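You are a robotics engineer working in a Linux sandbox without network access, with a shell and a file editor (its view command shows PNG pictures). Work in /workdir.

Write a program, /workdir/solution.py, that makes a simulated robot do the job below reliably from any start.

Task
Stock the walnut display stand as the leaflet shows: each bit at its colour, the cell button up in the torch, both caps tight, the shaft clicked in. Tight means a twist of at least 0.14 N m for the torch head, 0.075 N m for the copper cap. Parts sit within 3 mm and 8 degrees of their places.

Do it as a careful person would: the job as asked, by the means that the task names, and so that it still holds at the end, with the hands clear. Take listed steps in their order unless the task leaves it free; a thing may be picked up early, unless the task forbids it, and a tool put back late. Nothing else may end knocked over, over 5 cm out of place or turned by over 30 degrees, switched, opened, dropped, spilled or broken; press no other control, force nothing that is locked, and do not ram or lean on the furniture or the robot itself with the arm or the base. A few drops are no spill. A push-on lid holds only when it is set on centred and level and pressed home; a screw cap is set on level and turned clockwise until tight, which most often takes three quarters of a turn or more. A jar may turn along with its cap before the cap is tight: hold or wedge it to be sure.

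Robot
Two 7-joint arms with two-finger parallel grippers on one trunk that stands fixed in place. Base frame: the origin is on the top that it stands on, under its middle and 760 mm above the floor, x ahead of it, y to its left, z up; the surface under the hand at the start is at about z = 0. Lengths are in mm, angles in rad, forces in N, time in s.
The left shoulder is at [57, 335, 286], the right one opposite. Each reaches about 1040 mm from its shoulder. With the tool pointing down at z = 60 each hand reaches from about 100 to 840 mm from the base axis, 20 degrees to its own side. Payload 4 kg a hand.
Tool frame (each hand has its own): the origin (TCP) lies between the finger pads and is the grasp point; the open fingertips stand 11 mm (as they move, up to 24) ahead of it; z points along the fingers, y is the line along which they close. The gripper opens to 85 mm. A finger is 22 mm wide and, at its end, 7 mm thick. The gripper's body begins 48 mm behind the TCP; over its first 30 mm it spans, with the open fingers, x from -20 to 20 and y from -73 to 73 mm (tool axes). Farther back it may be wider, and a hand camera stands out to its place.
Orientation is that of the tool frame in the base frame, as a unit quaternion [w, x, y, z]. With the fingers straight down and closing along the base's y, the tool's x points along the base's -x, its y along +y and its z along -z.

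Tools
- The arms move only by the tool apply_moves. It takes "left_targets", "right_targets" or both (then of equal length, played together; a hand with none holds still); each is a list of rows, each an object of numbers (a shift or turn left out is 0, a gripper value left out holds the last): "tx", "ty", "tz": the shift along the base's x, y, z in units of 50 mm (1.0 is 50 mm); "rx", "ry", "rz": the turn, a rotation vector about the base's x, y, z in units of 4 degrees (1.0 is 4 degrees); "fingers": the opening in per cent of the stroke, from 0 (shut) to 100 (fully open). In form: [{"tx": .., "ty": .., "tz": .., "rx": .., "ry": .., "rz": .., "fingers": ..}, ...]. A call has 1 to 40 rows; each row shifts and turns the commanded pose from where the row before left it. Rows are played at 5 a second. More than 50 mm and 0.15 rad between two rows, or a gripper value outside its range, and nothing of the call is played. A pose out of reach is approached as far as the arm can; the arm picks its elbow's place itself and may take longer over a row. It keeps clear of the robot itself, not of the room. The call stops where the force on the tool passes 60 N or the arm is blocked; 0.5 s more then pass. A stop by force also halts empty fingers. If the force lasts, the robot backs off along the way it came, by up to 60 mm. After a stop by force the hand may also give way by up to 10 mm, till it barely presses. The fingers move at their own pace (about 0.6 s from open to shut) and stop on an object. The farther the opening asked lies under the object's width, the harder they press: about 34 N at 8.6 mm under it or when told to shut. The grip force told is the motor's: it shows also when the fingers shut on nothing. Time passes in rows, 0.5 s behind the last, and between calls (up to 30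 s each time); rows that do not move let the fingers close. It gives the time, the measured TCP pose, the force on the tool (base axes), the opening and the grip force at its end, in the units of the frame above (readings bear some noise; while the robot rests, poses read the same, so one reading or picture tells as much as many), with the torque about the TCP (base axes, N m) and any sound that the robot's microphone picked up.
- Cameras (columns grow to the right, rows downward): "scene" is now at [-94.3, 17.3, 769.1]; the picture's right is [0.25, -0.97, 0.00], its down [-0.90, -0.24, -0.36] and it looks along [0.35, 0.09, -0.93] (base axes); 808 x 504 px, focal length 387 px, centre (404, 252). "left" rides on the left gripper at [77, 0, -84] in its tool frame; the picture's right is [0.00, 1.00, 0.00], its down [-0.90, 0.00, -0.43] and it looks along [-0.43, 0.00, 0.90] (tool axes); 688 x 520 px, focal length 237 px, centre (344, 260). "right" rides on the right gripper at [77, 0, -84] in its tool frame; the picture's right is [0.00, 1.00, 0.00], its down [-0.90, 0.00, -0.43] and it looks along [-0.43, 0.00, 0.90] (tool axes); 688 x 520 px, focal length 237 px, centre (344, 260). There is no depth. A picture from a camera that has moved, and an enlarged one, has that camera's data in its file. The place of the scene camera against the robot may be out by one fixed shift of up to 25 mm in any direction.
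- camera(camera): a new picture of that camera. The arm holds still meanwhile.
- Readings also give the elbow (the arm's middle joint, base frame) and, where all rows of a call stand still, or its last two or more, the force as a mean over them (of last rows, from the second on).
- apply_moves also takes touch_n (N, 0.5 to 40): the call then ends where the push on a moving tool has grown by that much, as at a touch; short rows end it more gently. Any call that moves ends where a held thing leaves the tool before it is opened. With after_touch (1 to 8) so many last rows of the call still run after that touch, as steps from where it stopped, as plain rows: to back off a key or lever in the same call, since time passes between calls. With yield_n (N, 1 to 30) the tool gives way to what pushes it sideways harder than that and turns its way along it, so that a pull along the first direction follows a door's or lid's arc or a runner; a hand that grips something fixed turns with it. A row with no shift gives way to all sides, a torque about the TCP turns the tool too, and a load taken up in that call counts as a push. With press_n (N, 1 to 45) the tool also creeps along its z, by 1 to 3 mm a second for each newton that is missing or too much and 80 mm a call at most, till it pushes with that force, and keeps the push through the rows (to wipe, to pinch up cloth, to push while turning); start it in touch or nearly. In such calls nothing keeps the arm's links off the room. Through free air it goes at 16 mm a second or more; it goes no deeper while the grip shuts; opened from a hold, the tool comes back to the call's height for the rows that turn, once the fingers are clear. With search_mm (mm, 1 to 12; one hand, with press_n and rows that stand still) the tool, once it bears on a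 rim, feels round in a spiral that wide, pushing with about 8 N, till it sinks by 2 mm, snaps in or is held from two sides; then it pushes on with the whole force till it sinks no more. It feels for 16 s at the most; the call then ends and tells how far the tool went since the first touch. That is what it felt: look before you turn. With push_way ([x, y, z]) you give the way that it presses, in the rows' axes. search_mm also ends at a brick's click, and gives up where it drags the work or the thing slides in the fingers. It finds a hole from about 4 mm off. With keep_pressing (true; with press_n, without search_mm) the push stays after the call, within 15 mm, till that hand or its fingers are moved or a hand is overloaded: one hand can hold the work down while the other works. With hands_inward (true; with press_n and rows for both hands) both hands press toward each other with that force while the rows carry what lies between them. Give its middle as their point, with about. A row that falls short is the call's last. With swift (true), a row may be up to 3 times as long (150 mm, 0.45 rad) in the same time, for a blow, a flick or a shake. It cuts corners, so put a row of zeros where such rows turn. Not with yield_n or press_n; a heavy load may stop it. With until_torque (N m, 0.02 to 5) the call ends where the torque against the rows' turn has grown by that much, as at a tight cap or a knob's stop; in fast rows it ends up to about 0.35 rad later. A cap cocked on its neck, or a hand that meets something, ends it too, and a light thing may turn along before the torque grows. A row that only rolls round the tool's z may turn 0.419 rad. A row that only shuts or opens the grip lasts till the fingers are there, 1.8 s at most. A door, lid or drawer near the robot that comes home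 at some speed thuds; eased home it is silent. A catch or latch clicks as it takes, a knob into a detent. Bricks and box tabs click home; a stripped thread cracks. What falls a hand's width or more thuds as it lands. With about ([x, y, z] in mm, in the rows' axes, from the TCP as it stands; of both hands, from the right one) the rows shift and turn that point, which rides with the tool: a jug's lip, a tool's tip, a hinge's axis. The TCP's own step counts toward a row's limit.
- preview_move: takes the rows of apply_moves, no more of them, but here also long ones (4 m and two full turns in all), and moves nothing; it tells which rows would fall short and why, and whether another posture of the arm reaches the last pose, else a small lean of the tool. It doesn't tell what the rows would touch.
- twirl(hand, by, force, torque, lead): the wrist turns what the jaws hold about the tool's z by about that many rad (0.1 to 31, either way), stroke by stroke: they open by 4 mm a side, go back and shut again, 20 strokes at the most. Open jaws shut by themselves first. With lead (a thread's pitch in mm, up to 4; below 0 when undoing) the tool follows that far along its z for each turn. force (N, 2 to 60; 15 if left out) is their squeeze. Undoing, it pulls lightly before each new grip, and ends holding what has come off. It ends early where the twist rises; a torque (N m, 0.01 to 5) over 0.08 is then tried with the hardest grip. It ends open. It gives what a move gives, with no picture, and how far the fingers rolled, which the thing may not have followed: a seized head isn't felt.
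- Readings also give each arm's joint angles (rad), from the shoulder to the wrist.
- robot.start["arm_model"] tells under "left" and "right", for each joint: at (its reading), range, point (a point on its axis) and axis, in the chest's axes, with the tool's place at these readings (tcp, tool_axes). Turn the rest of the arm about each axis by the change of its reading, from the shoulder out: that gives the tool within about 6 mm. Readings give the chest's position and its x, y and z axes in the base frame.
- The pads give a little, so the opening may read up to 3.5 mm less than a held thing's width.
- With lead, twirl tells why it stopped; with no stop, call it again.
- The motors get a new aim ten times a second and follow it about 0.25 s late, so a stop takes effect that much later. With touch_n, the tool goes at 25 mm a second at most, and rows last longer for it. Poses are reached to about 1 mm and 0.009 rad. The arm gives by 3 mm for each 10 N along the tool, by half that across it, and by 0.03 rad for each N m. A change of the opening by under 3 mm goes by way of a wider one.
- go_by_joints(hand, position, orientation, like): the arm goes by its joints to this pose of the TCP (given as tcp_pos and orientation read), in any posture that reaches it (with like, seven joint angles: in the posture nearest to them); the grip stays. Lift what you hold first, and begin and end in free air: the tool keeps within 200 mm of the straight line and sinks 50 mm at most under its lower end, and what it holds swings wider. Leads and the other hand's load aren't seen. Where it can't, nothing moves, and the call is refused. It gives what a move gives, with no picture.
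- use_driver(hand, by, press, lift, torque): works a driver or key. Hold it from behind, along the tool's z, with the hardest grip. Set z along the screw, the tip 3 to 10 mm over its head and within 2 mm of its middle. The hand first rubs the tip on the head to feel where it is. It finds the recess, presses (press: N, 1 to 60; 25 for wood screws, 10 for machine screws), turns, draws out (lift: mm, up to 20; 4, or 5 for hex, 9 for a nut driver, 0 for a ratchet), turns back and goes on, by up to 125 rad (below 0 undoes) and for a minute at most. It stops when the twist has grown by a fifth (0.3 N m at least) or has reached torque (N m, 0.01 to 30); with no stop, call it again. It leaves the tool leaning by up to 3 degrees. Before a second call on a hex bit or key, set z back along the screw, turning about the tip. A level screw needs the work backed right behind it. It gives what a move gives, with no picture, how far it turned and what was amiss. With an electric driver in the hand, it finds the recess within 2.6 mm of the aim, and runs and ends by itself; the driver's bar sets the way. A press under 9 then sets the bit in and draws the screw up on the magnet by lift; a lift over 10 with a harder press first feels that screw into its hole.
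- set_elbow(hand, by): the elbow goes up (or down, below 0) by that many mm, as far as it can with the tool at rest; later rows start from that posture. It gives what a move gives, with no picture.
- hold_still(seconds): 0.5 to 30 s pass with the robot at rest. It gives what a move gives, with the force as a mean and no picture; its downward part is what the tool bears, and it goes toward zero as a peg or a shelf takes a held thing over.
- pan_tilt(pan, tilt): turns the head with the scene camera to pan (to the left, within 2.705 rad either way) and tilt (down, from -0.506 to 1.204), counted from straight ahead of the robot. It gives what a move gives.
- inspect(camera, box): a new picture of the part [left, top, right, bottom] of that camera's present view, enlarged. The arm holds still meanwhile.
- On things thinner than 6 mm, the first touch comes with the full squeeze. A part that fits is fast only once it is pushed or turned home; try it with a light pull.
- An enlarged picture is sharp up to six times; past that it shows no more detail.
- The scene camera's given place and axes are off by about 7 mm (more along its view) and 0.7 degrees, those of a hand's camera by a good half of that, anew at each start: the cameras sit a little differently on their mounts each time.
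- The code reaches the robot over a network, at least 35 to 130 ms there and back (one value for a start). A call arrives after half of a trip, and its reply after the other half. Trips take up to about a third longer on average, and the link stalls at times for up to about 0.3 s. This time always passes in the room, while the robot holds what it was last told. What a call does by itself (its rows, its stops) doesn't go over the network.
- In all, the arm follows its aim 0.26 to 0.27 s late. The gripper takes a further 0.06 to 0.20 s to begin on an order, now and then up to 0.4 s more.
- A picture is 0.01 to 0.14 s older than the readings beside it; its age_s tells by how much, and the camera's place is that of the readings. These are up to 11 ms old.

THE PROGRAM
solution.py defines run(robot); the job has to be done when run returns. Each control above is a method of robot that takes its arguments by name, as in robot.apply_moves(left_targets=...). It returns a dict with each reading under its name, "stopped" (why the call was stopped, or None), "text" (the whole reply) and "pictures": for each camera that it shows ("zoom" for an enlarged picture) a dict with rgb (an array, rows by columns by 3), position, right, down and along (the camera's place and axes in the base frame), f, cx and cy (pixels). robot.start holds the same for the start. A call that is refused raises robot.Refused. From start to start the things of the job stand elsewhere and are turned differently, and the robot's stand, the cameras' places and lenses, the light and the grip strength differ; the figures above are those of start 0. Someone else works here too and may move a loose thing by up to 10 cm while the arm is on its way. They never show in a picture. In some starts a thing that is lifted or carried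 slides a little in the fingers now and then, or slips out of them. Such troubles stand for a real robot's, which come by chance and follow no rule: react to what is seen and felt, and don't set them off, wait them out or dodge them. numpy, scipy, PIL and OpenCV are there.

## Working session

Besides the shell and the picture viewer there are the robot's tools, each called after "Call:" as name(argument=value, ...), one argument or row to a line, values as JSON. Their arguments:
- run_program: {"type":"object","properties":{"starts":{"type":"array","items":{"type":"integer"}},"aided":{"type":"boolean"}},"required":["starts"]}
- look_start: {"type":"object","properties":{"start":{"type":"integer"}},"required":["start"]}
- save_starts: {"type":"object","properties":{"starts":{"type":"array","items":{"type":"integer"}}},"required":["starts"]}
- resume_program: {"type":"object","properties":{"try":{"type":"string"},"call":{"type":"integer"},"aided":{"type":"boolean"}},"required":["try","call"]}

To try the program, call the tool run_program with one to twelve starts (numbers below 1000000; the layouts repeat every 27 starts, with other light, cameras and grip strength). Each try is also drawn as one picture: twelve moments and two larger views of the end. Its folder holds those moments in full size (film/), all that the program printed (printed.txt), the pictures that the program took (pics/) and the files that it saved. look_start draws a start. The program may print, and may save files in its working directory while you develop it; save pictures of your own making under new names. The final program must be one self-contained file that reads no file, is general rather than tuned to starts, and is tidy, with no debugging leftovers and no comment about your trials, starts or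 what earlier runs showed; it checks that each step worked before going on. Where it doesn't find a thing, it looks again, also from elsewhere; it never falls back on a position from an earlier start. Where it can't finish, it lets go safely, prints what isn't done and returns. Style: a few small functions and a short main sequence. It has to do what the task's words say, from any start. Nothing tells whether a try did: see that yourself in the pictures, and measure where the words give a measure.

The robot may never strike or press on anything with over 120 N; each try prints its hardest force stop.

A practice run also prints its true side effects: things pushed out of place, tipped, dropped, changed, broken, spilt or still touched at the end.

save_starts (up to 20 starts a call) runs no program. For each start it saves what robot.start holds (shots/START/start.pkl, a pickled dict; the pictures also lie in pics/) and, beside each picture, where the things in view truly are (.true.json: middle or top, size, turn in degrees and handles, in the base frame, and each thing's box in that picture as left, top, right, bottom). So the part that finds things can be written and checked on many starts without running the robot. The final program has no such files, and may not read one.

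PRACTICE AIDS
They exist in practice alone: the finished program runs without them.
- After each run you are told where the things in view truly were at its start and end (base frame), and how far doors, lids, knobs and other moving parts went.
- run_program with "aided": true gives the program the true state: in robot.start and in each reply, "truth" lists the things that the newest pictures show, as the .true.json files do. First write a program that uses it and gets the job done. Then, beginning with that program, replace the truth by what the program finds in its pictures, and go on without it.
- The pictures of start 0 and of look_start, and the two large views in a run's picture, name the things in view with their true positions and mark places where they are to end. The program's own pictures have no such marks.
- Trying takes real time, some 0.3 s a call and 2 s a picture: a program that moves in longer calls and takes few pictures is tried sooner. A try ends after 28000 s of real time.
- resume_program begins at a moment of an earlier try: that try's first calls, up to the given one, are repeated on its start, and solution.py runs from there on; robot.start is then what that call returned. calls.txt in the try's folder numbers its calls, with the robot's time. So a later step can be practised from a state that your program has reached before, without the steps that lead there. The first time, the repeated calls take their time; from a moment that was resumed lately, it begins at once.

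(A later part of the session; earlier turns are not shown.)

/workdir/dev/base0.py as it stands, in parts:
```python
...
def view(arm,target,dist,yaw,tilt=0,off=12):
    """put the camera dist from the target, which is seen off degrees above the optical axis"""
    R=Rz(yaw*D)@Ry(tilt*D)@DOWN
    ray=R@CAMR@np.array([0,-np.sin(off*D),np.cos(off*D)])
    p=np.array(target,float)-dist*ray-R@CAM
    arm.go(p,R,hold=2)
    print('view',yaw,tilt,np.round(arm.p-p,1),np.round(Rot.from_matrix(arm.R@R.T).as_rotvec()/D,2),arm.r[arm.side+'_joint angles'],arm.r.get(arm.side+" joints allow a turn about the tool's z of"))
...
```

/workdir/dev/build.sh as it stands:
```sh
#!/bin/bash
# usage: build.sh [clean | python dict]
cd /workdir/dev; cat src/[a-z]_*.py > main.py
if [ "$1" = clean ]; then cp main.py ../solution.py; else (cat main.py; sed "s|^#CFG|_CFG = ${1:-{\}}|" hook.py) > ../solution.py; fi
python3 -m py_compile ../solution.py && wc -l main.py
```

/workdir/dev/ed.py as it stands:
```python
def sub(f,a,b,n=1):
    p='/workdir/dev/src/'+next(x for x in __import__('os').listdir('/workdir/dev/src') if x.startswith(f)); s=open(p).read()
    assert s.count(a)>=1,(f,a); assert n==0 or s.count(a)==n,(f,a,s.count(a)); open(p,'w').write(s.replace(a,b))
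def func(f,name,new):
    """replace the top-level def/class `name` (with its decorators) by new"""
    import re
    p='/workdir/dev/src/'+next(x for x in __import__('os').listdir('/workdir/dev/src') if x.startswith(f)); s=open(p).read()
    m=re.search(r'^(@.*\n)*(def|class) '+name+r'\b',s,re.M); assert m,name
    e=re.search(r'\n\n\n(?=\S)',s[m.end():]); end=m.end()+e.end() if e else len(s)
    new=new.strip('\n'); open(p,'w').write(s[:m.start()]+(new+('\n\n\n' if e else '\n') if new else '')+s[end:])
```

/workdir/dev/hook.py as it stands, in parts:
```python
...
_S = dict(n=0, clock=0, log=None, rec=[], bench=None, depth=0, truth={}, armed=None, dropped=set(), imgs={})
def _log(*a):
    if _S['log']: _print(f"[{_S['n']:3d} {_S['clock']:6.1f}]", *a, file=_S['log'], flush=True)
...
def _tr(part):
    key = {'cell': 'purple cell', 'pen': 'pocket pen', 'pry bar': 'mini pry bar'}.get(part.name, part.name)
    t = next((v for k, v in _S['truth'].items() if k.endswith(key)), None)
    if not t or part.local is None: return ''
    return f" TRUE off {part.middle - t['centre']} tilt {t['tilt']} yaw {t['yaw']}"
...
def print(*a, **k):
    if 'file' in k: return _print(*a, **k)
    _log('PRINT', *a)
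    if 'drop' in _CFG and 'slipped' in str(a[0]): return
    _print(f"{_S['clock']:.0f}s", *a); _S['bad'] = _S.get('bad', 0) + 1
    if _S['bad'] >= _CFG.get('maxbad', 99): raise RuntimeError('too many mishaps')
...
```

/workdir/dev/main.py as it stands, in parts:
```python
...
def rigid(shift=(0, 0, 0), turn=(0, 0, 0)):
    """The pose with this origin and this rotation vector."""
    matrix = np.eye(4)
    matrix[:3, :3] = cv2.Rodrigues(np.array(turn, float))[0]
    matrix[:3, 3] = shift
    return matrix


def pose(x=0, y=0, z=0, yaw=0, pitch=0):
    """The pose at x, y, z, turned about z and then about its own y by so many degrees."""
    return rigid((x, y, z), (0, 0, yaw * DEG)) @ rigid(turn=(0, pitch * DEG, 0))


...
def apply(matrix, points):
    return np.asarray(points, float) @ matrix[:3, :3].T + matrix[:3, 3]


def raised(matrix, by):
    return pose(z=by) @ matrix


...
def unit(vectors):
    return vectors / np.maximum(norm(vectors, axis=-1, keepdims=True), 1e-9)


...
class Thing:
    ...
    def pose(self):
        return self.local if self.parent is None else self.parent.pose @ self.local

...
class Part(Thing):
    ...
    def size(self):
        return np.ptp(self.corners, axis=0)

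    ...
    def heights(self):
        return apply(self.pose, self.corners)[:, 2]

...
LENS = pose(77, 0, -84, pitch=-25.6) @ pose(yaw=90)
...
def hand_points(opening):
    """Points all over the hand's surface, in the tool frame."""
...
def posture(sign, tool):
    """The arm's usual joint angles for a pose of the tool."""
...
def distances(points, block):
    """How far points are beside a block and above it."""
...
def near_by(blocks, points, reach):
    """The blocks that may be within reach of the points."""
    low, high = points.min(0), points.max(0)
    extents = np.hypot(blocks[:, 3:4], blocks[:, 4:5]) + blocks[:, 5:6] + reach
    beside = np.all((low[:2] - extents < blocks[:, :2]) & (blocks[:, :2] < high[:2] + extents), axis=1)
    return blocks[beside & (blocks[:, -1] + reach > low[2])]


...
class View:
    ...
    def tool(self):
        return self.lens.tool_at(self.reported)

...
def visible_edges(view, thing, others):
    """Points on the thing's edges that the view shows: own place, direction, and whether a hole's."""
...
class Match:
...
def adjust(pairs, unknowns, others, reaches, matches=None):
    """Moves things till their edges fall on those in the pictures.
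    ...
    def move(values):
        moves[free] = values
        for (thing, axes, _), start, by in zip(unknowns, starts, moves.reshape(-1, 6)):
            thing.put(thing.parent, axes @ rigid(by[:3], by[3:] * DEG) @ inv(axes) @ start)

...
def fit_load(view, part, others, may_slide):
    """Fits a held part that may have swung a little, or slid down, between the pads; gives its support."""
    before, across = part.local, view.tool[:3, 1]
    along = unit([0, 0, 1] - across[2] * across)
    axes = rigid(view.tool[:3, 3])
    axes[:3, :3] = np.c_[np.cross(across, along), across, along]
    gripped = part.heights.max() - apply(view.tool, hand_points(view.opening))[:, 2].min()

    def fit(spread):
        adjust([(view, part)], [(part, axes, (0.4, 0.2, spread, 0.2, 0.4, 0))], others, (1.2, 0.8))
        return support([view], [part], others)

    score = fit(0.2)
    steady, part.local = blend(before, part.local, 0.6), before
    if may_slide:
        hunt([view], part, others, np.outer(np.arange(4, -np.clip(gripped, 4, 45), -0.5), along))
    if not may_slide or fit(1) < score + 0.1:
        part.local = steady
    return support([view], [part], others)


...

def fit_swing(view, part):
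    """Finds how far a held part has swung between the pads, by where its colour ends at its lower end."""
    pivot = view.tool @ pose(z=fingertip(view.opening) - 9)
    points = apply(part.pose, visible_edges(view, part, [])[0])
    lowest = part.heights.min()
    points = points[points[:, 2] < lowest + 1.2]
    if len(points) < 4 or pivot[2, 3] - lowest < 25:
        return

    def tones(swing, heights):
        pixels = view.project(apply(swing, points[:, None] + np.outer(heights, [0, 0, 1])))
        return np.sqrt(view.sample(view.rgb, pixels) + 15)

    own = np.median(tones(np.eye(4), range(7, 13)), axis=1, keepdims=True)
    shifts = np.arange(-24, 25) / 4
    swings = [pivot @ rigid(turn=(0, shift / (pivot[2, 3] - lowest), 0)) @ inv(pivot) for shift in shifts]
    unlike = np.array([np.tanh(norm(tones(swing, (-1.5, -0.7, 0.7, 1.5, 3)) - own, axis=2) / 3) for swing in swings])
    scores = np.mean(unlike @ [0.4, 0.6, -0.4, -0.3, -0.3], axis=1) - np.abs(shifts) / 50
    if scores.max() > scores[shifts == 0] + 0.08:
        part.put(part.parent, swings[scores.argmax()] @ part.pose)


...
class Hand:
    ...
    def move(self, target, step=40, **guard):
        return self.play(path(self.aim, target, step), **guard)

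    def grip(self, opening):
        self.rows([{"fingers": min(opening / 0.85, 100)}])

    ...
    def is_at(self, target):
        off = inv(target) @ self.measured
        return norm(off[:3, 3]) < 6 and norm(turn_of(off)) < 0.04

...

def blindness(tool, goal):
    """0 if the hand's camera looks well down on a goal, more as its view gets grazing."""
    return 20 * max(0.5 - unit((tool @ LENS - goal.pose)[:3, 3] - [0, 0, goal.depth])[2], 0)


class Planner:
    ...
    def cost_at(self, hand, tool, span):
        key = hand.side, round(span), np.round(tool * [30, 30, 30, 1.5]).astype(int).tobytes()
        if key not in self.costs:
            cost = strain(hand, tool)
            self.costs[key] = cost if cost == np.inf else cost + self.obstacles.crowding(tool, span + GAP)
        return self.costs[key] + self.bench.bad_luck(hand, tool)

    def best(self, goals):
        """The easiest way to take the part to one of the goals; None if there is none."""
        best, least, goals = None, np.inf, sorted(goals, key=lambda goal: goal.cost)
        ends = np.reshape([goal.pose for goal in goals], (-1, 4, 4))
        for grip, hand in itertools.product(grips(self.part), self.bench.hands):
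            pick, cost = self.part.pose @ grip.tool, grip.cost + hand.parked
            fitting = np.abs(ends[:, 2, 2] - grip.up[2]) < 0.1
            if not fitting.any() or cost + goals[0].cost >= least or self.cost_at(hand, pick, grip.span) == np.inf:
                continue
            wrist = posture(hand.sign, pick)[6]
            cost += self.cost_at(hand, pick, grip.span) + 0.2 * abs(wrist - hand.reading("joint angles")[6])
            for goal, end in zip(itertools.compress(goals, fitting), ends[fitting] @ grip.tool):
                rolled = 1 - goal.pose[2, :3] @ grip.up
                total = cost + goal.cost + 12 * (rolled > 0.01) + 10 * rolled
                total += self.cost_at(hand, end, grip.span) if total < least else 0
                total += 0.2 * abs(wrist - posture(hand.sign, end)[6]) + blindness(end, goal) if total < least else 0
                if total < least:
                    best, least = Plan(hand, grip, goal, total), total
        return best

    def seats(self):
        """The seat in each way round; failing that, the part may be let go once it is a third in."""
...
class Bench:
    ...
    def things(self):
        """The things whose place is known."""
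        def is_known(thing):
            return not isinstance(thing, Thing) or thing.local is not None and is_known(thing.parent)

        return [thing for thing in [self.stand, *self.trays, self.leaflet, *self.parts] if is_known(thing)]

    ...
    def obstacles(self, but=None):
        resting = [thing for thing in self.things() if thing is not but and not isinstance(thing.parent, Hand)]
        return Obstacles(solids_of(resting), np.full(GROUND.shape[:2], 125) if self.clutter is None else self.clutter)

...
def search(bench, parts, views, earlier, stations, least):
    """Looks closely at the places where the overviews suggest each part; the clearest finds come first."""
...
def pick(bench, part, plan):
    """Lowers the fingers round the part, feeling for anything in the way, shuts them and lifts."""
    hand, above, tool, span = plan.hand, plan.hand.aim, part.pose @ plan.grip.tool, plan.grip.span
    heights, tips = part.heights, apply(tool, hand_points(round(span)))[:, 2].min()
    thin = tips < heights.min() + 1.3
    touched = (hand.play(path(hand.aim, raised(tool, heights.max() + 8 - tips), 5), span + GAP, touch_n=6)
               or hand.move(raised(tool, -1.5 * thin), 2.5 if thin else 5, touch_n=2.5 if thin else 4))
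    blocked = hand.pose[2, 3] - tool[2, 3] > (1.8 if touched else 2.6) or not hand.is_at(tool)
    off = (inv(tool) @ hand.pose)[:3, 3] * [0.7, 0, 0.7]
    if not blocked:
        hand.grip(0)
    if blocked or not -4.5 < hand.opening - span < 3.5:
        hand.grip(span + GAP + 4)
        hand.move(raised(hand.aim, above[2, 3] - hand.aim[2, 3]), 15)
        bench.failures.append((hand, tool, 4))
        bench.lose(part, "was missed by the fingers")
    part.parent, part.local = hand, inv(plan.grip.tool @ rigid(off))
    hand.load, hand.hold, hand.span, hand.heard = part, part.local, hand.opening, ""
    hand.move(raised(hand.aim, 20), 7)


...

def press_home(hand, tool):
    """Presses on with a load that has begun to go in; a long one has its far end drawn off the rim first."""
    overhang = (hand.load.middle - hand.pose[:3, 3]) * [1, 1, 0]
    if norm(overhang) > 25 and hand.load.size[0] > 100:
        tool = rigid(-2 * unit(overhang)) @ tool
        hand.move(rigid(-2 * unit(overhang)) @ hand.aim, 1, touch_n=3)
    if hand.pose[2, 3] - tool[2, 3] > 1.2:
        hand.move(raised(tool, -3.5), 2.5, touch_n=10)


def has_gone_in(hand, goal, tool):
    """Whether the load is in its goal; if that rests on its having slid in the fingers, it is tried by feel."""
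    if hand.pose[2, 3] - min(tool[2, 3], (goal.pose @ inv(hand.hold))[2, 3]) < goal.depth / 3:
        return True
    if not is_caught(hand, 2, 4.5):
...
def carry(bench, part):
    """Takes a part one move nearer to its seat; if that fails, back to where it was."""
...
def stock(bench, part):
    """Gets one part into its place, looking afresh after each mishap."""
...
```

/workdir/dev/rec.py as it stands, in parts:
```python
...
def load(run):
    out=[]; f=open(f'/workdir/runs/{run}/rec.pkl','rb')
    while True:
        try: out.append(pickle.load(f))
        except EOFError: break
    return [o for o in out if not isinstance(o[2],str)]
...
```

```bash
cd /workdir/dev; python3 - <<'E'
from ed import *
sub('b','''def fit_swing(view, part):''','''def fit_swing(view, part, others):''')
sub('b','''visible_edges(view, part, [])[0])
    lowest''','''visible_edges(view, part, others)[0])
    lowest''')
sub('e','fit_swing(view, part)','fit_swing(view, part, bench.things())')
sub('b','''    gripped = part.heights.max() - apply(view.tool, hand_points(view.opening))[:, 2].min()

    def fit(spread):
        adjust([(view, part)], [(part, axes, (0.4, 0.2, spread, 0.2, 0.4, 0))], others, (1.2, 0.8))''','''    gripped = part.heights.max() - apply(view.tool, hand_points(view.opening))[:, 2].min()
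    swing = 0 if part.torque else 0.4   # the pads keep a cap more level than a picture can tell

    def fit(spread):
        adjust([(view, part)], [(part, axes, (0.4, 0.2, spread, swing / 2, swing, 0))], others, (1.2, 0.8))''')
sub('e','''    blocked = hand.pose[2, 3] - tool[2, 3] > (1.8 if touched else 2.6) or not hand.is_at(tool)
''','''    leeway = 1.8 if touched else max((heights.max() - tips) / 4, 2.6)
    blocked = hand.pose[2, 3] - tool[2, 3] > leeway or not hand.is_at(tool)
''')
func('d','blindness','')
sub('d','''    def best(self, goals):''','''    def blindness(self, tool, goal):
        """0 if the hand's camera looks well down on a goal, more as its view gets grazing or is blocked."""
        eye, mouth = (tool @ LENS)[:3, 3], goal.pose[:3, 3] + [0, 0, goal.depth]
        sightline = np.linspace(mouth, eye, 40)[4:]
        blocks = near_by(self.obstacles.blocks, sightline, 3)
        is_blocked = any(np.hypot(*distances(sightline, block)).min() < 3 for block in blocks)
        return 20 * max(0.5 - unit(eye - mouth)[2], 0) + 2.5 * is_blocked

    def best(self, goals):''')
sub('d','''                total += self.cost_at(hand, end, grip.span) if total < least else 0
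                total += 0.2 * abs(wrist - posture(hand.sign, end)[6]) + blindness(end, goal) if total < least else 0
''','''                if total < least:
                    total += self.cost_at(hand, end, grip.span)
                if total < least:
                    total += 0.2 * abs(wrist - posture(hand.sign, end)[6]) + self.blindness(end, goal)
''')
func('e','press_home','''
def press_home(hand, tool):
    """Presses on with a load that has begun to go in; a wide one that hangs on the rim is drawn off it."""
    along = unit(np.cross(tool[:3, 1], [0, 0, 1]))
    overhang = (hand.load.middle - hand.pose[:3, 3]) @ along
    for shift in [0] if hand.load.size[0] < 40 else [0, 2, -2] if abs(overhang) < 25 else [-2 * np.sign(overhang)]:
        drawn = rigid(shift * along) @ tool
        if shift:
            hand.move(raised(drawn, hand.aim[2, 3] - tool[2, 3]), 1, touch_n=3)
        if hand.pose[2, 3] - tool[2, 3] > 1.2:
            hand.move(raised(drawn, -3.5), 2.5, touch_n=10)
        if hand.pose[2, 3] - tool[2, 3] < 1.2:
            return
''')
E
sed -i 's/_wrap(.fit_swing., lambda r, v, p:/_wrap("fit_swing", lambda r, v, p, o:/' hook.py; ./build.sh "{'maxbad':10}"; sed -n '60,200p' rec.py; cat > t56.py <<'E'
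import re,glob,sys,collections,numpy as np
by=collections.defaultdict(list)
for f in sorted(sum((glob.glob(f'/workdir/runs/{r}_start*/log.txt') for r in sys.argv[1:]),[])):
    cur=None
    for l in open(f):
        m=re.search(r'(insert|set_on) ([a-z ]+) True',l)
        if m: cur=m[2]
        if '=====' in l or 'PRINT' in l: cur=None
        m=cur and re.search(r'refit '+cur+r' ([\d.]+)',l)
        if m: by[cur].append(float(m[1]))
for k,v in by.items(): print(k,len(v),np.sort(v)[:8],np.median(v))
E
python3 t56.py 024 026 028
```

```text
2125 main.py
            if name=='inspect':
                while s.rec[s.n+1][0]!='inspect':
                    s.n+=1; a,k,r=s.rec[s.n]
                    for h in _S['bench'].hands if a in moves else ():
                        if k.get('hand')==h.side or h.side+'_targets' in k: h.reply=r; h.aim=h.pose=h.measured
            if name in moves and s.rec[s.n+1][0]=='inspect': return next(r for a,_,r in s.rec[s.n::-1] if a in moves)
            s.n+=1; a,_,r=s.rec[s.n]; _S['n']=s.n
            r=dict(r); r['pictures']={k:{**v,'rgb':cv2.imdecode(v['rgb'],1)} for k,v in r['pictures'].items()}
            tr=r.get('truth') or {}
            for t in (tr.get('things',[]) if isinstance(tr,dict) else tr): _S['truth'][t['name']]=t
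            return r
        return f
_vi=View.__init__
def _vinit(s,picture,*a): _vi(s,picture,*a); s.raw=np.asarray(picture['rgb'])
View.__init__=_vinit
def replay(run,n,stop,log=False):
    rec=load(run); fake=Fake(rec,n,stop); b,k=_load(f'/workdir/runs/{run}/snap/{n}.pkl',fake)
    _S['log']=sys.stdout if log else None; _S['bench']=b
    try:
        for p in b.parts[k:]: stock(b,p)
    except Stop: pass
    _S['log']=None
    return b
def after(name,fn):
    f=globals()[name]
    def g(*a,**k): r=f(*a,**k); fn(r,*a,**k); return r
    globals()[name]=g
torch barrel 36 [0.49 0.5  0.51 0.52 0.52 0.53 0.54 0.54] 0.57
driver handle 40 [0.21 0.32 0.5  0.5  0.52 0.53 0.53 0.53] 0.56
copper capsule 48 [0.24 0.26 0.27 0.29 0.29 0.35 0.35 0.36] 0.45
copper cap 70 [0.49 0.5  0.5  0.51 0.51 0.51 0.51 0.51] 0.565
torch head 70 [0.43 0.45 0.45 0.46 0.47 0.48 0.49 0.49] 0.63
extension shaft 38 [0.29 0.31 0.32 0.32 0.34 0.34 0.35 0.35] 0.395
pen 37 [0.26 0.29 0.31 0.36 0.37 0.43 0.45 0.47] 0.7
pry bar 48 [0.24 0.29 0.3  0.3  0.35 0.36 0.38 0.45] 0.555
bit rail 244 [0.15 0.21 0.24 0.24 0.25 0.26 0.26 0.26] 0.46
red bit 39 [0.32 0.36 0.42 0.43 0.47 0.48 0.5  0.51] 0.56
orange bit 34 [0.46 0.51 0.51 0.54 0.54 0.54 0.54 0.55] 0.59
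yellow bit 34 [0.51 0.52 0.52 0.53 0.53 0.53 0.54 0.54] 0.57
green bit 38 [0.47 0.5  0.51 0.52 0.52 0.53 0.53 0.53] 0.57
blue bit 34 [0.5  0.53 0.53 0.55 0.55 0.56 0.56 0.56] 0.6
white bit 34 [0.48 0.53 0.53 0.56 0.56 0.56 0.57 0.57] 0.585
compass 35 [0.33 0.48 0.49 0.49 0.5  0.5  0.5  0.52] 0.57
token 34 [0.44 0.59 0.6  0.62 0.62 0.63 0.64 0.66] 0.69
```

```bash
cd /workdir/dev; cat > x_cock.py <<'E'
def experiment(bench):
    global take_aim
    real, rng = take_aim, _S['rng']
    def off_aim(bench, hand, goal, slid=None):
        tool = real(bench, hand, goal, slid)
        if slid is None:
            along = unit(np.cross(tool[:3, 1], [0, 0, 1]))
            tool = rigid(_S['off'][0] * along + _S['off'][1] * tool[:3, 1]) @ tool
        return tool
    take_aim = off_aim
    for k, n in ((16, 7), (9, 4)):
        part = bench.parts[k]
        for i in range(n):
            _S['off'] = (rng.uniform(1.0, 2.6) * (-1) ** i, rng.uniform(-.6, .6))
            _log('=====', part.name, np.round(_S['off'], 1))
            try: carry(bench, part)
            except Mishap as m:
                _log('PRINT', m); _S['off'] = (0, 0); stock(bench, part)
            _log('RESULT', part.name, np.round(_S['off'], 1), _tr(part))
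    take_aim = real
E
./build.sh "{'maxbad':10,'only':[],'exp':'x_cock.py'}"; timeout 550 python3 t4.py 0 20 23 2>&1 | cut -c1-170 | head -70
```

```text
2125 main.py
Traceback (most recent call last):
  File "/workdir/dev/t4.py", line 37, in <module>
    _print(n,' '.join(chain(b,p) for p in b.parts),round(time.time()-t))
             ~~~~~~~~^^^^^^^^^^^^^^^^^^^^^^^^^^^^^
  File "/workdir/dev/t4.py", line 37, in <genexpr>
    _print(n,' '.join(chain(b,p) for p in b.parts),round(time.time()-t))
                      ~~~~~^^^^^
  File "/workdir/dev/t4.py", line 23, in chain
    try: pl=plan_move(b,p)
            ~~~~~~~~~^^^^^
  File "<string>", line 2177, in g
  File "<string>", line 1508, in plan_move
  File "<string>", line 1508, in <genexpr>
TypeError: <lambda>() takes 2 positional arguments but 3 were given
```

```bash
cd /workdir/dev; grep -n "can_reach" t4.py; sed -i 's/Hand.can_reach *= *lambda s,t:/Hand.can_reach=lambda s,t,o=85:/' t4.py; timeout 550 python3 t4.py 0 20 23 2>&1 | cut -c1-600 | head -30
```

```text
19:Hand.can_reach=lambda s,t: True
0 r0 l15 r28 r0 r15 r15 l15 r15 r15 r0 l28 l28 l28 l28 l15 l15 l0 l0 11
20 r0 l28 l15 l15 l15 l28 l28 l15 l0 l42[25]>[ 320 -235]u0>r0 l56[13] l42[13] l28 l28 l28 l28 r15 r15 15
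23 r15 l15 r15 r15 r28 r15 l15 r15 r0 r0 l28 l28 l15 l15 l15 l0 l0 l0 11
```

Call:
run_program(
  starts=[186,135,158,164],
  aided=true,
)

```text
start 186: the program ran to its end; ended at 424 s after 275 calls; force stops 0; side effects: none; picture: runs/029_start186/film.png
truly, at the start (base frame, mm): walnut display stand middle [158.0, 90.0, 16.0], turned 73.0 degrees; torch barrel middle [284.0, 15.0, 36.0], turned -66.0 degrees; driver handle middle [440.0, 373.0, 39.0], turned -177.0 degrees; copper capsule middle [219.0, -201.0, 31.0], turned -90.0 degrees; pocket pen middle [265.0, -177.0, 65.0], turned -90.0 degrees; mini pry bar middle [285.0, -205.0, 55.0], turned -90.0 degrees; purple cell middle [359.0, -157.0, 33.0], turned 81.0 degrees; bit rail middle [160.0, 325.0, 27.0], turned -90.0 degrees; long red bit middle [201.0, 325.0, 30.0], turned -90.0 degrees; long orange bit middle [239.0, 283.0, 30.0], turned -90.0 degrees; long yellow bit middle [239.0, 367.0, 30.0], turned -90.0 degrees; long green bit middle [201.0, 367.0, 30.0], turned -90.0 degrees; long blue bit middle [239.0, 325.0, 30.0], turned -90.0 degrees; long white bit middle [201.0, 283.0, 30.0], turned -90.0 degrees; brass compass middle [167.0, -121.0, 28.0], turned -90.0 degrees; brass token middle [165.0, -192.0, 23.0], turned -90.0 degrees
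truly, at the end (base frame, mm): walnut display stand middle [158.0, 90.0, 16.0], turned 73.0 degrees; torch barrel middle [284.0, 15.0, 36.0], turned -66.0 degrees; driver handle middle [440.0, 373.0, 39.0], turned -177.0 degrees; copper capsule middle [219.0, -201.0, 31.0], turned -90.0 degrees; pocket pen middle [265.0, -177.0, 65.0], turned -90.0 degrees; mini pry bar middle [285.0, -205.0, 55.0], turned -90.0 degrees; purple cell middle [359.0, -157.0, 33.0], turned 81.0 degrees; bit rail middle [167.0, 30.0, 34.0], turned 73.0 degrees; long red bit middle [201.0, 325.0, 30.0], turned -90.0 degrees; long orange bit middle [239.0, 283.0, 30.0], turned -90.0 degrees; long yellow bit middle [239.0, 367.0, 30.0], turned -90.0 degrees; long green bit middle [201.0, 367.0, 30.0], turned -90.0 degrees; long blue bit middle [239.0, 325.0, 30.0], turned -90.0 degrees; long white bit middle [201.0, 283.0, 30.0], turned -90.0 degrees; brass compass middle [198.0, 128.0, 37.0], turned 74.0 degrees; brass token middle [165.0, -192.0, 23.0], turned -90.0 degrees

start 135: the program ran to its end; ended at 349 s after 265 calls; force stops 0; side effects: none; picture: runs/029_start135/film.png
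truly, at the start (base frame, mm): walnut display stand middle [248.0, 17.0, 16.0], turned -93.0 degrees; torch barrel middle [329.0, -155.0, 41.0], turned -90.0 degrees; driver handle middle [313.0, 297.0, 44.0], turned -80.0 degrees; copper capsule middle [247.0, -290.0, 26.0], turned 109.0 degrees; pocket pen middle [315.0, -227.0, 65.0], turned -90.0 degrees; mini pry bar middle [335.0, -255.0, 55.0], turned -90.0 degrees; purple cell middle [477.0, -236.0, 33.0], turned 121.0 degrees; bit rail middle [198.0, 244.0, 27.0], turned -80.0 degrees; long red bit middle [238.0, 251.0, 30.0], turned -80.0 degrees; long orange bit middle [283.0, 217.0, 30.0], turned -80.0 degrees; long yellow bit middle [268.0, 299.0, 30.0], turned -80.0 degrees; long green bit middle [231.0, 293.0, 30.0], turned -80.0 degrees; long blue bit middle [275.0, 258.0, 30.0], turned -80.0 degrees; long white bit middle [245.0, 210.0, 30.0], turned -80.0 degrees; brass compass middle [217.0, -171.0, 28.0], turned -90.0 degrees; brass token middle [215.0, -242.0, 23.0], turned -90.0 degrees
truly, at the end (base frame, mm): walnut display stand middle [248.0, 17.0, 16.0], turned -93.0 degrees; torch barrel middle [329.0, -155.0, 41.0], turned -90.0 degrees; driver handle middle [313.0, 297.0, 44.0], turned -80.0 degrees; copper capsule middle [247.0, -290.0, 26.0], turned 109.0 degrees; pocket pen middle [315.0, -227.0, 65.0], turned -90.0 degrees; bit rail middle [224.0, 72.0, 34.0], turned -93.0 degrees; long red bit middle [238.0, 251.0, 30.0], turned -80.0 degrees; long orange bit middle [283.0, 217.0, 30.0], turned -80.0 degrees; long yellow bit middle [268.0, 299.0, 30.0], turned -80.0 degrees; long green bit middle [231.0, 293.0, 30.0], turned -80.0 degrees; long blue bit middle [275.0,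 258.0, 30.0], turned -80.0 degrees; long white bit middle [245.0, 210.0, 30.0], turned -80.0 degrees; brass compass middle [219.0, -29.0, 35.0], turned -93.0 degrees; brass token middle [215.0, -242.0, 23.0], turned -90.0 degrees; torch head middle [273.0, -159.0, 34.0], turned -90.0 degrees; extension shaft middle [324.0, 236.0, 36.0], turned -80.0 degrees

start 158: the program ran to its end; ended at 367 s after 256 calls; force stops 0; side effects: none; picture: runs/029_start158/film.png
truly, at the start (base frame, mm): walnut display stand middle [190.0, -13.0, 16.0], turned 68.0 degrees; torch barrel middle [329.0, -205.0, 41.0], turned -90.0 degrees; driver handle middle [333.0, 257.0, 44.0], turned -90.0 degrees; copper capsule middle [269.0, -301.0, 31.0], turned -90.0 degrees; pocket pen middle [315.0, -277.0, 65.0], turned -90.0 degrees; mini pry bar middle [335.0, -305.0, 55.0], turned -90.0 degrees; purple cell middle [368.0, -236.0, 33.0], turned 95.0 degrees; bit rail middle [210.0, 225.0, 27.0], turned -90.0 degrees; long red bit middle [251.0, 225.0, 30.0], turned -90.0 degrees; long orange bit middle [289.0, 183.0, 30.0], turned -90.0 degrees; long yellow bit middle [289.0, 267.0, 30.0], turned -90.0 degrees; long green bit middle [251.0, 267.0, 30.0], turned -90.0 degrees; long blue bit middle [289.0, 225.0, 30.0], turned -90.0 degrees; long white bit middle [251.0, 183.0, 30.0], turned -90.0 degrees; brass compass middle [217.0, -221.0, 28.0], turned -90.0 degrees; brass token middle [215.0, -292.0, 23.0], turned -90.0 degrees
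truly, at the end (base frame, mm): walnut display stand middle [190.0, -13.0, 16.0], turned 68.0 degrees; torch barrel middle [329.0, -205.0, 41.0], turned -90.0 degrees; driver handle middle [333.0, 257.0, 44.0], turned -90.0 degrees; copper capsule middle [269.0, -301.0, 31.0], turned -90.0 degrees; pocket pen middle [315.0, -277.0, 65.0], turned -90.0 degrees; mini pry bar middle [335.0, -305.0, 55.0], turned -90.0 degrees; purple cell middle [368.0, -236.0, 33.0], turned 95.0 degrees; bit rail middle [195.0, -74.0, 34.0], turned 68.0 degrees; long red bit middle [251.0, 225.0, 30.0], turned -90.0 degrees; long orange bit middle [289.0, 183.0, 30.0], turned -90.0 degrees; long yellow bit middle [289.0, 267.0, 30.0], turned -90.0 degrees; long green bit middle [251.0, 267.0, 30.0], turned -90.0 degrees; long blue bit middle [289.0, 225.0, 30.0], turned -90.0 degrees; long white bit middle [251.0, 183.0, 30.0], turned -90.0 degrees; brass compass middle [234.0, 21.0, 35.0], turned 69.0 degrees; brass token middle [215.0, -292.0, 23.0], turned -90.0 degrees

start 164: the program ran to its end; ended at 372 s after 282 calls; force stops 0; side effects: none; picture: runs/029_start164/film.png
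truly, at the start (base frame, mm): walnut display stand middle [211.0, 44.0, 16.0], turned -51.0 degrees; torch barrel middle [329.0, -155.0, 41.0], turned -90.0 degrees; driver handle middle [397.0, 307.0, 39.0], turned 92.0 degrees; copper capsule middle [467.0, -270.0, 26.0], turned 179.0 degrees; pocket pen middle [315.0, -227.0, 65.0], turned -90.0 degrees; mini pry bar middle [335.0, -255.0, 55.0], turned -90.0 degrees; purple cell middle [471.0, -192.0, 33.0], turned -8.0 degrees; bit rail middle [210.0, 275.0, 27.0], turned -90.0 degrees; long red bit middle [251.0, 275.0, 30.0], turned -90.0 degrees; long orange bit middle [289.0, 233.0, 30.0], turned -90.0 degrees; long yellow bit middle [289.0, 317.0, 30.0], turned -90.0 degrees; long green bit middle [251.0, 317.0, 30.0], turned -90.0 degrees; long blue bit middle [289.0, 275.0, 30.0], turned -90.0 degrees; long white bit middle [251.0, 233.0, 30.0], turned -90.0 degrees; brass compass middle [217.0, -171.0, 28.0], turned -90.0 degrees; brass token middle [215.0, -242.0, 23.0], turned -90.0 degrees
truly, at the end (base frame, mm): walnut display stand middle [211.0, 44.0, 16.0], turned -51.0 degrees; torch barrel middle [329.0, -155.0, 41.0], turned -90.0 degrees; driver handle middle [397.0, 307.0, 39.0], turned 92.0 degrees; pocket pen middle [315.0, -227.0, 65.0], turned -90.0 degrees; mini pry bar middle [335.0, -255.0, 55.0], turned -90.0 degrees; bit rail middle [154.0, 71.0, 37.0], turned -51.0 degrees; long red bit middle [251.0, 275.0, 30.0], turned -90.0 degrees; long orange bit middle [289.0, 233.0, 30.0], turned -90.0 degrees; long yellow bit middle [289.0, 317.0, 30.0], turned -90.0 degrees; long green bit middle [251.0, 317.0, 30.0], turned -90.0 degrees; long blue bit middle [289.0, 275.0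, 30.0], turned -90.0 degrees; long white bit middle [251.0, 233.0, 30.0], turned -90.0 degrees; brass compass middle [220.0, -11.0, 35.0], turned -51.0 degrees; brass token middle [215.0, -242.0, 23.0], turned -90.0 degrees; torch head middle [273.0, -159.0, 34.0], turned -90.0 degrees; extension shaft middle [333.0, 245.0, 36.0], turned -90.0 degrees
```

```bash
cd /workdir/dev; for s in 186 135 158 164; do echo == $s; grep "RESULT\|insert\|PRINT\|refit\|plan_move" ../runs/029_start$s/log.txt | sed -E 's/^\[ *([0-9]+) +[0-9.]+\] /\1 /; s/ [0-9.]+s$//; s/plan_move [a-z ]+ (left|right) cost.* put\(.* (t[0-9]+).*/\1 \2/; s/refit [a-z ]+ ([0-9.]+) .*/c\1/; s/insert [a-z ]+ True off/in/; s/ depth 6//; s/ +/ /g' | awk '{printf "%s; ", $0} /RESULT/{print ""}' | cut -c1-200; done
```

```text
== 186
65 left t165; 76 in [ 0.05 -0.02 0.11]; 79 c0.56; 79 RESULT compass [ 1.1 -0.5] TRUE off [ 0.24 0.38 -0.5 ] tilt 0 yaw 73.0; 
81 left t165; 93 in [-0.17 0.91 0.46]; 96 c0.55; 96 RESULT compass [-1.8 0.3] TRUE off [ 0.75 -0.06 -0.5 ] tilt 0 yaw 73.0; 
98 left t165; 109 in [ 0.5 -1.37 0.59]; 112 c0.55; 112 RESULT compass [1.8 0.5] TRUE off [ 0.06 -0.03 -0.5 ] tilt 0 yaw 74.0; 
114 left t165; 125 in [-0.13 0.83 0.04]; 128 c0.57; 128 RESULT compass [-1.4 -0.4] TRUE off [ 0.43 -0.41 -0.5 ] tilt 0 yaw 74.0; 
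130 left t165; 141 in [ 0.32 -1.46 0.28]; 144 c0.56; 144 RESULT compass [ 1.8 -0.1] TRUE off [ 0.13 -0.63 -0.5 ] tilt 0 yaw 73.0; 
146 left t165; 163 in [-0.99 1.71 -0.09]; 166 c0.58; 166 RESULT compass [-2.5 -0.3] TRUE off [-0.3 0.56 -0.5 ] tilt 0 yaw 73.0; 
168 left t165; 188 in [ 0.5 -0.89 3.88]; 191 c0.39; 191 RESULT compass [1.5 0.1] TRUE off [ 0.74 -0.67 -2.5 ] tilt 8 yaw 74.0; 
194 right t152; 214 in [0.37 0.47 5.14]; 217 c0.61; 217 RESULT bit rail [1.4 0.6] TRUE off [-0.02 -0.42 -3. ] tilt 3 yaw 73.0; 
219 right t180; 233 in [0.83 2.16 0.73]; 236 c0.62; 236 RESULT bit rail [-1.8 0. ] TRUE off [ 0.61 -0.22 0. ] tilt 0 yaw 73.0; 
238 right t180; 254 in [-0.69 -1.93 -0.63]; 257 c0.56; 257 RESULT bit rail [1.7 0.1] TRUE off [0.03 0.64 0. ] tilt 0 yaw 73.0; 
259 right t180; 270 in [-0.33 0.81 0.47]; 273 c0.56; 273 RESULT bit rail [-1.2 -0. ] TRUE off [-0.3 0.64 0. ] tilt 0 yaw 73.0; 
== 135
54 right t165; 65 in [-0.77 -0.98 -0.07]; 68 c0.61; 68 RESULT compass [ 1.9 -0.1] TRUE off [ 0.22 0.37 -0.5 ] tilt 0 yaw -93.0; 
70 right t180; 82 in [ 0.9 0.94 -0.07]; 85 c0.55; 85 RESULT compass [-1.2 0.5] TRUE off [ 0.05 -0.4 -0.5 ] tilt 0 yaw -93.0; 
87 right t180; 104 in [-1.7 -1.92 -0.02]; 107 c0.58; 107 RESULT compass [2.1 0. ] TRUE off [-0.43 0.29 -0.5 ] tilt 0 yaw -93.0; 
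109 right t180; 126 in [0.21 2.13 0.2 ]; 129 c0.54; 129 RESULT compass [-1.9 -0.1] TRUE off [ 0.18 -0.03 -0.5 ] tilt 0 yaw -94.0; 
131 right t180; 148 in [-0.27 -1.37 -0.06]; 151 c0.57; 151 RESULT compass [1.6 0.3] TRUE off [ 0.2 -0.12 -0.5 ] tilt 0 yaw -94.0; 
153 right t180; 170 in [2.25 1.84 0.35]; 173 c0.57; 173 RESULT compass [-2.5 0.6] TRUE off [-0.56 0.4 -0.5 ] tilt 0 yaw -93.0; 
175 right t180; 186 in [-0.36 0.25 0.14]; 189 c0.60; 189 RESULT compass [ 1. -0.6] TRUE off [ 0.41 0.11 -0.5 ] tilt 0 yaw -93.0; 
191 right t180; 202 in [-0.15 0.85 0.07]; 205 c0.61; 205 RESULT bit rail [1.7 0.4] TRUE off [ 0.64 -0.14 0. ] tilt 0 yaw -93.0; 
207 right t180; 224 in [ 0.15 -2.15 -0.19]; 227 c0.57; 227 RESULT bit rail [-2.2 -0.1] TRUE off [ 0.21 -0.16 0. ] tilt 0 yaw -93.0; 
229 right t180; 240 in [-0.05 1.1 -0.31]; 243 c0.66; 243 RESULT bit rail [1.8 0.2] TRUE off [ 0.54 -0.19 0. ] tilt 0 yaw -93.0; 
245 right t180; 262 in [-0.27 -1.72 0.43]; 265 c0.65; 265 RESULT bit rail [-1.5 0.3] TRUE off [ 0.57 -0.09 0. ] tilt 0 yaw -93.0; 
== 158
51 left t180; 62 in [ 0.36 -1.02 0.07]; 65 c0.61; 65 RESULT compass [ 1.4 -0.6] TRUE off [-0.02 0.14 -0.5 ] tilt 0 yaw 68.0; 
67 left t180; 83 in [-0.41 0.72 1.9 ]; 86 c0.41; 86 RESULT compass [-1. -0.3] TRUE off [-1.11 2.79 -2.5 ] tilt 8 yaw 68.0; 
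88 left t180; 91 c0.45; 99 in [-0.75 0.14 -0.28]; 102 c0.58; 102 RESULT compass [1.7 0.2] TRUE off [-0.34 -0.33 -0.5 ] tilt 0 yaw 67.0; 
104 left t180; 121 in [0.51 1.13 0.23]; 124 c0.56; 124 RESULT compass [-1.8 -0.2] TRUE off [ 0.46 0.17 -0.5 ] tilt 0 yaw 68.0; 
126 left t180; 137 in [-0.46 -1.09 0.27]; 140 c0.58; 140 RESULT compass [1. 0.1] TRUE off [-0.32 0.75 -0.5 ] tilt 0 yaw 68.0; 
142 left t180; 153 in [0.16 0.71 0.25]; 156 c0.55; 156 RESULT compass [-1.1 -0.6] TRUE off [ 0.42 -0.54 -0.5 ] tilt 0 yaw 69.0; 
158 left t180; 175 in [-1.76 -0.19 0.05]; 178 c0.54; 178 RESULT compass [2.4 0. ] TRUE off [-0.57 0.24 -0.5 ] tilt 0 yaw 69.0; 
181 right t180; 199 in [-0.84 -1.46 0.44]; 202 c0.54; 202 RESULT bit rail [ 2.3 -0.3] TRUE off [ 0.61 -0.17 0. ] tilt 0 yaw 68.0; 
204 right t165; 218 in [-0.44 -1.94 -0.3 ]; 221 c0.76; 221 RESULT bit rail [-2.5 0.3] TRUE off [0.58 0.57 0. ] tilt 0 yaw 68.0; 
223 right t165; 234 in [-0.02 0.7 -0.43]; 237 c0.68; 237 RESULT bit rail [1.6 0.4] TRUE off [-0.08 -0.18 0. ] tilt 0 yaw 68.0; 
239 right t165; 253 in [-0.05 -2.1 -0.45]; 256 c0.71; 256 RESULT bit rail [-1.5 -0.4] TRUE off [0.2 0.16 0. ] tilt 0 yaw 68.0; 
== 164
60 left t180; 71 in [-0.11 0.15 1.12]; 74 c0.48; 74 RESULT compass [1.1 0. ] TRUE off [-0.1 0.26 -0.5 ] tilt 0 yaw -52.0; 
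76 left t180; 87 in [ 1.22 -0.24 0.21]; 90 c0.51; 90 RESULT compass [-1.9 0.6] TRUE off [ 0.48 0.6 -0.5 ] tilt 0 yaw -52.0; 
92 left t180; 109 in [-2.12 -1.17 0.18]; 112 c0.52; 112 RESULT compass [2.1 0.4] TRUE off [-0.05 -0.07 -0.5 ] tilt 0 yaw -52.0; 
114 left t180; 125 in [ 0.89 -0.06 -0.13]; 128 c0.50; 128 RESULT compass [-1.3 0.3] TRUE off [ 0.28 -0.27 -0.5 ] tilt 0 yaw -51.0; 
130 left t180; 147 in [-2.39 -0.44 0.07]; 150 c0.50; 150 RESULT compass [ 2. -0.] TRUE off [ 0.65 0.04 -0.5 ] tilt 0 yaw -52.0; 
152 left t180; 163 in [1.36 0.7 0.18]; 166 c0.47; 166 RESULT compass [-2.3 -0.5] TRUE off [ 0.47 0.18 -0.5 ] tilt 0 yaw -51.0; 
168 left t180; 185 in [-1.74 -0.23 0.14]; 188 c0.54; 188 RESULT compass [ 1.7 -0.6] TRUE off [ 0.29 -0.19 -0.5 ] tilt 0 yaw -51.0; 
191 right t180; 204 in [-0.6 0.72 -0.06]; 207 c0.56; 207 RESULT bit rail [2. 0.5] TRUE off [0.26 0.57 0. ] tilt 0 yaw -51.0; 
209 right t180; 228 in [ 0.3 -1.57 0.55]; 231 c0.51; 231 RESULT bit rail [-1.1 0.5] TRUE off [ 0.34 -0.61 0. ] tilt 0 yaw -51.0; 
233 right t180; 250 in [-0.6 0.03 1.31]; 253 c0.58; 253 RESULT bit rail [1.2 0.5] TRUE off [0.23 0.58 0. ] tilt 0 yaw -51.0; 
255 right t180; 272 in [-0.44 1.15 3.84]; 275 c0.52; 275 RESULT bit rail [-1.8 -0.5] TRUE off [ 1.33 -0.61 -3. ] tilt 3 yaw -51.0; 
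```

```bash
cd /workdir/dev; W=130 ./lg 029_start186 176 189; W=130 ./lg 029_start186 194 215 | grep -v slide; W=130 ./lg 029_start158 75 84;  W=130 ./lg 029_start164 255 273| grep -v slide
```

```text
[176 281.8] l 3 [200.0,123.8,99.4] F [-0.2,-0.1,-0.7] o 43.7 j7 -0.2 
[177 281.8] slide stand 0.60 (158.1,90.1,0.0 y72.7 t0.0)
[177 281.8] fit_roll fit_load compass 0.41 moved [-0.24 -0.14 -0.04] [-0.01 -0.53 0. ]
[177 281.8] take_aim (200.4,123.4,59.9 z>118 t165.5 r-0)
[178 284.0] l 7 {'touch_n': 5} [199.6,124.8,69.0] F [-0.4,0.5,-0.3] o 43.7 j7 -0.2 
[179 286.0] l 9 {'touch_n': 5} [199.9,124.1,64.0] F [1.5,-0.3,-0.5] o 43.7 j7 -0.2 @ 7: TOUCH
[180 287.4] l 4 {'touch_n': 10} [200.3,123.9,62.7] F [1.3,-0.5,1.0] o 43.7 j7 -0.2 @ 4: TOUCH
[181 289.2] l 4 {'touch_n': 3} [199.0,125.4,63.8] F [0.9,0.1,0.0] o 43.7 j7 -0.2 @ 4: TOUCH
[182 290.4] l 3 {'touch_n': 10} [199.6,125.0,63.5] F [0.1,0.1,0.4] o 42.8 j7 -0.2 @ 3: TOUCH
[183 291.9] l 3 {'touch_n': 3} [200.0,123.7,64.0] F [0.1,-0.7,0.2] o 42.8 j7 -0.2 @ 3: TOUCH
[184 293.1] l 4 {'touch_n': 10} [200.2,123.5,63.9] F [0.2,0.7,0.6] o 42.8 j7 -0.2 @ 3: TOUCH
[185 293.9] l 1 [200.1,123.4,65.6] F [-0.4,0.1,-0.5] o 42.8 j7 -0.2 
[186 295.4] l 3 {'touch_n': 3} [198.3,122.8,65.9] F [0.9,0.3,-0.7] o 42.8 j7 -0.2 @ 3: TOUCH
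[187 296.2] l 1 [199.7,122.7,65.7] F [0.2,0.2,-0.4] o 42.8 j7 -0.2 
[188 297.6] l 3 {'touch_n': 8} [200.1,123.8,63.8] F [0.7,0.1,0.3] o 42.8 j7 -0.2 @ 3: TOUCH
[188 297.6] insert compass True off [ 0.5 -0.89 3.88] depth 6
[189 298.6] l 1 [200.1,123.9,63.8] F [-1.0,0.4,-0.7] o 54.3 j7 -0.2 
[194 304.5] plan_move bit rail right cost 19.5 pick(160.3,284.7,55.5 z>90 t152.0 r180) put(179.9,69.1,62.5 z>-107 t152.0 r180) spa
[195 309.9] r 23 [160.3,285.4,127.2] F [0.4,-0.5,0.3] o 43.4 j7 1.2 
[197 309.9] support ['bit rail'] 0.69
[198 313.4] r 12 {'touch_n': 6} [161.4,283.6,68.7] F [0.0,-0.3,-0.5] o 29.5 j7 1.4 
[199 314.6] r 3 {'touch_n': 4} [160.5,283.8,55.6] F [0.3,-0.7,0.0] o 29.5 j7 1.4 
[200 315.6] r 1 [159.7,284.1,55.9] F [-0.2,0.0,0.0] o 20.0 j7 1.4 
[201 316.8] r 3 [160.2,283.7,75.8] F [0.4,-0.3,-0.5] o 20.0 j7 1.4 
[202 319.1] r 4 [159.5,284.8,212.3] F [0.6,-0.1,-0.6] o 20.0 j7 1.0 
[202 319.1] REFUSED go_by_joints it found no way there; nothing moved
[203 324.2] r 22 [182.0,79.8,147.3] F [-0.9,0.5,-0.3] o 20.0 j7 3.1 right hand out of reach,approached as far as the arm can: row 
[204 325.4] r 3 [182.7,79.5,237.6] F [0.4,0.1,-0.2] o 20.0 j7 3.1 
[204 325.4] REFUSED go_by_joints it found no way there; nothing moved
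[205 331.4] r 26 [290.9,-519.3,399.2] F [0.1,-0.9,0.4] o 20.0 j7 1.0 
[206 337.8] r go_by 0 [290.4,-519.7,399.5] F [0.0,-0.4,-0.5] o 20.0 j7 1.2 
[207 347.9] r 32 [181.8,68.8,101.5] F [-0.4,-0.2,-0.5] o 20.0 j7 2.5 
[208 347.9] fit_roll fit_load bit rail 0.69 moved [-0.14 0.12 0.03] [ 0. -0.31 0. ]
[208 347.9] take_aim (180.3,69.7,62.5 z>-107 t151.7 r180)
[209 350.1] r 7 {'touch_n': 5} [181.6,69.8,71.6] F [1.3,0.5,-0.5] o 20.0 j7 2.5 
[210 352.3] r 10 {'touch_n': 5} [180.7,70.1,67.5] F [0.0,-0.8,-0.1] o 20.0 j7 2.5 @ 8: TOUCH
[211 353.6] r 1 [181.4,70.9,69.4] F [-2.1,0.6,-0.5] o 20.0 j7 2.5 
[212 355.1] r 4 {'touch_n': 3} [179.3,69.9,69.5] F [0.3,-0.8,-0.1] o 20.0 j7 2.5 @ 4: TOUCH
[213 355.9] r 1 [180.5,71.2,70.2] F [0.4,0.9,0.1] o 20.0 j7 2.5 
[214 357.4] r 3 {'touch_n': 8} [180.5,71.7,67.6] F [0.1,0.4,1.5] o 20.0 j7 2.5 @ 3: TOUCH
[214 357.4] insert bit rail True off [0.37 0.47 5.14] depth 6
[215 359.0] r 1 [180.5,71.7,67.5] F [-0.6,0.1,0.7] o 29.7 j7 2.5 
[ 75 158.6] l 3 [233.1,21.2,97.6] F [-0.9,0.2,-0.8] o 43.8 j7 0.1 
[ 76 158.6] slide stand 0.64 (190.3,-13.3,0.0 y67.9 t0.0)
[ 76 158.6] fit_roll fit_load compass 0.55 moved [-0.2 -0.13 -0.1 ] [ 0.01 -0.51 0. ]
[ 76 158.6] take_aim (233.3,20.9,58.0 y97.9 t179.5)
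[ 77 160.8] l 7 {'touch_n': 5} [234.9,19.7,67.3] F [0.7,-0.3,0.1] o 43.8 j7 0.1 
[ 78 162.9] l 10 {'touch_n': 5} [233.6,20.4,62.2] F [-1.0,0.0,-0.3] o 43.8 j7 0.1 @ 8: TOUCH
[ 79 164.4] l 4 {'touch_n': 10} [233.4,20.7,60.7] F [-2.6,1.3,1.5] o 43.8 j7 0.1 @ 4: TOUCH
[ 80 165.4] l 2 {'touch_n': 3} [233.7,21.1,60.9] F [-2.4,-0.2,0.1] o 43.8 j7 0.1 
[ 81 166.7] l 3 {'touch_n': 10} [233.7,21.2,60.1] F [-0.5,-0.3,-0.3] o 43.8 j7 0.1 @ 3: TOUCH
[ 82 168.1] l 4 {'touch_n': 3} [233.7,20.7,60.3] F [-1.3,-0.7,0.1] o 43.8 j7 0.1 @ 4: TOUCH
[ 83 169.4] l 3 {'touch_n': 10} [233.3,20.7,59.9] F [0.1,0.3,1.1] o 43.8 j7 0.1 @ 3: TOUCH
[ 83 169.4] insert compass True off [-0.41 0.72 1.9 ] depth 6
[ 84 170.4] l 1 [234.5,20.8,59.8] F [0.1,-0.9,0.1] o 54.4 j7 0.1 
[255 348.5] plan_move bit rail right cost 3.5 pick(157.2,68.6,60.2 y-51.0 t180.0) put(156.2,68.5,60.2 y-51.1 t180.0) span 20.0 to 
[256 349.9] r 2 [158.0,67.5,202.0] F [-1.2,0.5,0.3] o 29.9 j7 1.5 
[256 349.9] REFUSED go_by_joints it found no way there; nothing moved
[257 351.5] r 2 [157.0,69.9,129.8] F [0.6,0.4,-0.3] o 48.7 j7 1.6 
[259 351.5] support ['bit rail'] 0.60
[260 354.6] r 12 {'touch_n': 6} [157.0,68.5,74.1] F [0.3,-0.4,0.8] o 28.9 j7 1.7 
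[261 355.8] r 3 {'touch_n': 4} [156.8,68.6,59.6] F [-0.1,0.0,1.2] o 28.9 j7 1.7 
[262 356.9] r 1 [156.5,68.6,60.1] F [-0.5,-0.6,0.0] o 20.0 j7 1.7 
[263 358.1] r 3 [156.8,68.9,79.7] F [0.4,-0.6,-1.1] o 20.0 j7 1.7 
[264 359.3] r 3 [158.2,68.4,186.2] F [-1.0,0.0,-0.2] o 20.0 j7 1.5 
[264 359.3] REFUSED go_by_joints it found no way there; nothing moved
[265 360.5] r 3 [154.6,68.2,98.5] F [0.2,-0.8,-0.2] o 20.0 j7 1.6 
[266 360.5] fit_roll fit_load bit rail 0.63 moved [-0.31 0.18 0.28] [ 0.06 -0.26 -0. ]
[266 360.5] take_aim (156.0,68.9,60.1 y-51.2 t179.7)
[267 362.5] r 6 {'touch_n': 5} [153.2,70.0,68.3] F [-1.0,-0.2,-1.2] o 20.0 j7 1.7 
[268 364.4] r 9 {'touch_n': 5} [153.9,70.3,65.3] F [-0.1,-0.3,0.0] o 20.0 j7 1.7 @ 7: TOUCH
[269 365.1] r 1 [154.0,70.4,66.9] F [0.6,0.0,-0.6] o 20.0 j7 1.7 
[270 366.5] r 3 {'touch_n': 3} [156.3,71.3,67.2] F [0.4,0.6,-0.6] o 20.0 j7 1.7 @ 3: TOUCH
[271 367.3] r 1 [153.7,70.5,66.9] F [0.7,0.2,-0.2] o 20.0 j7 1.7 
[272 368.5] r 3 {'touch_n': 8} [154.0,71.1,63.9] F [0.6,-1.3,3.6] o 20.0 j7 1.7 
[272 368.5] insert bit rail True off [-0.44 1.15 3.84] depth 6
[273 370.1] r 1 [154.2,71.0,63.9] F [0.1,0.0,-0.3] o 29.6 j7 1.7 
```

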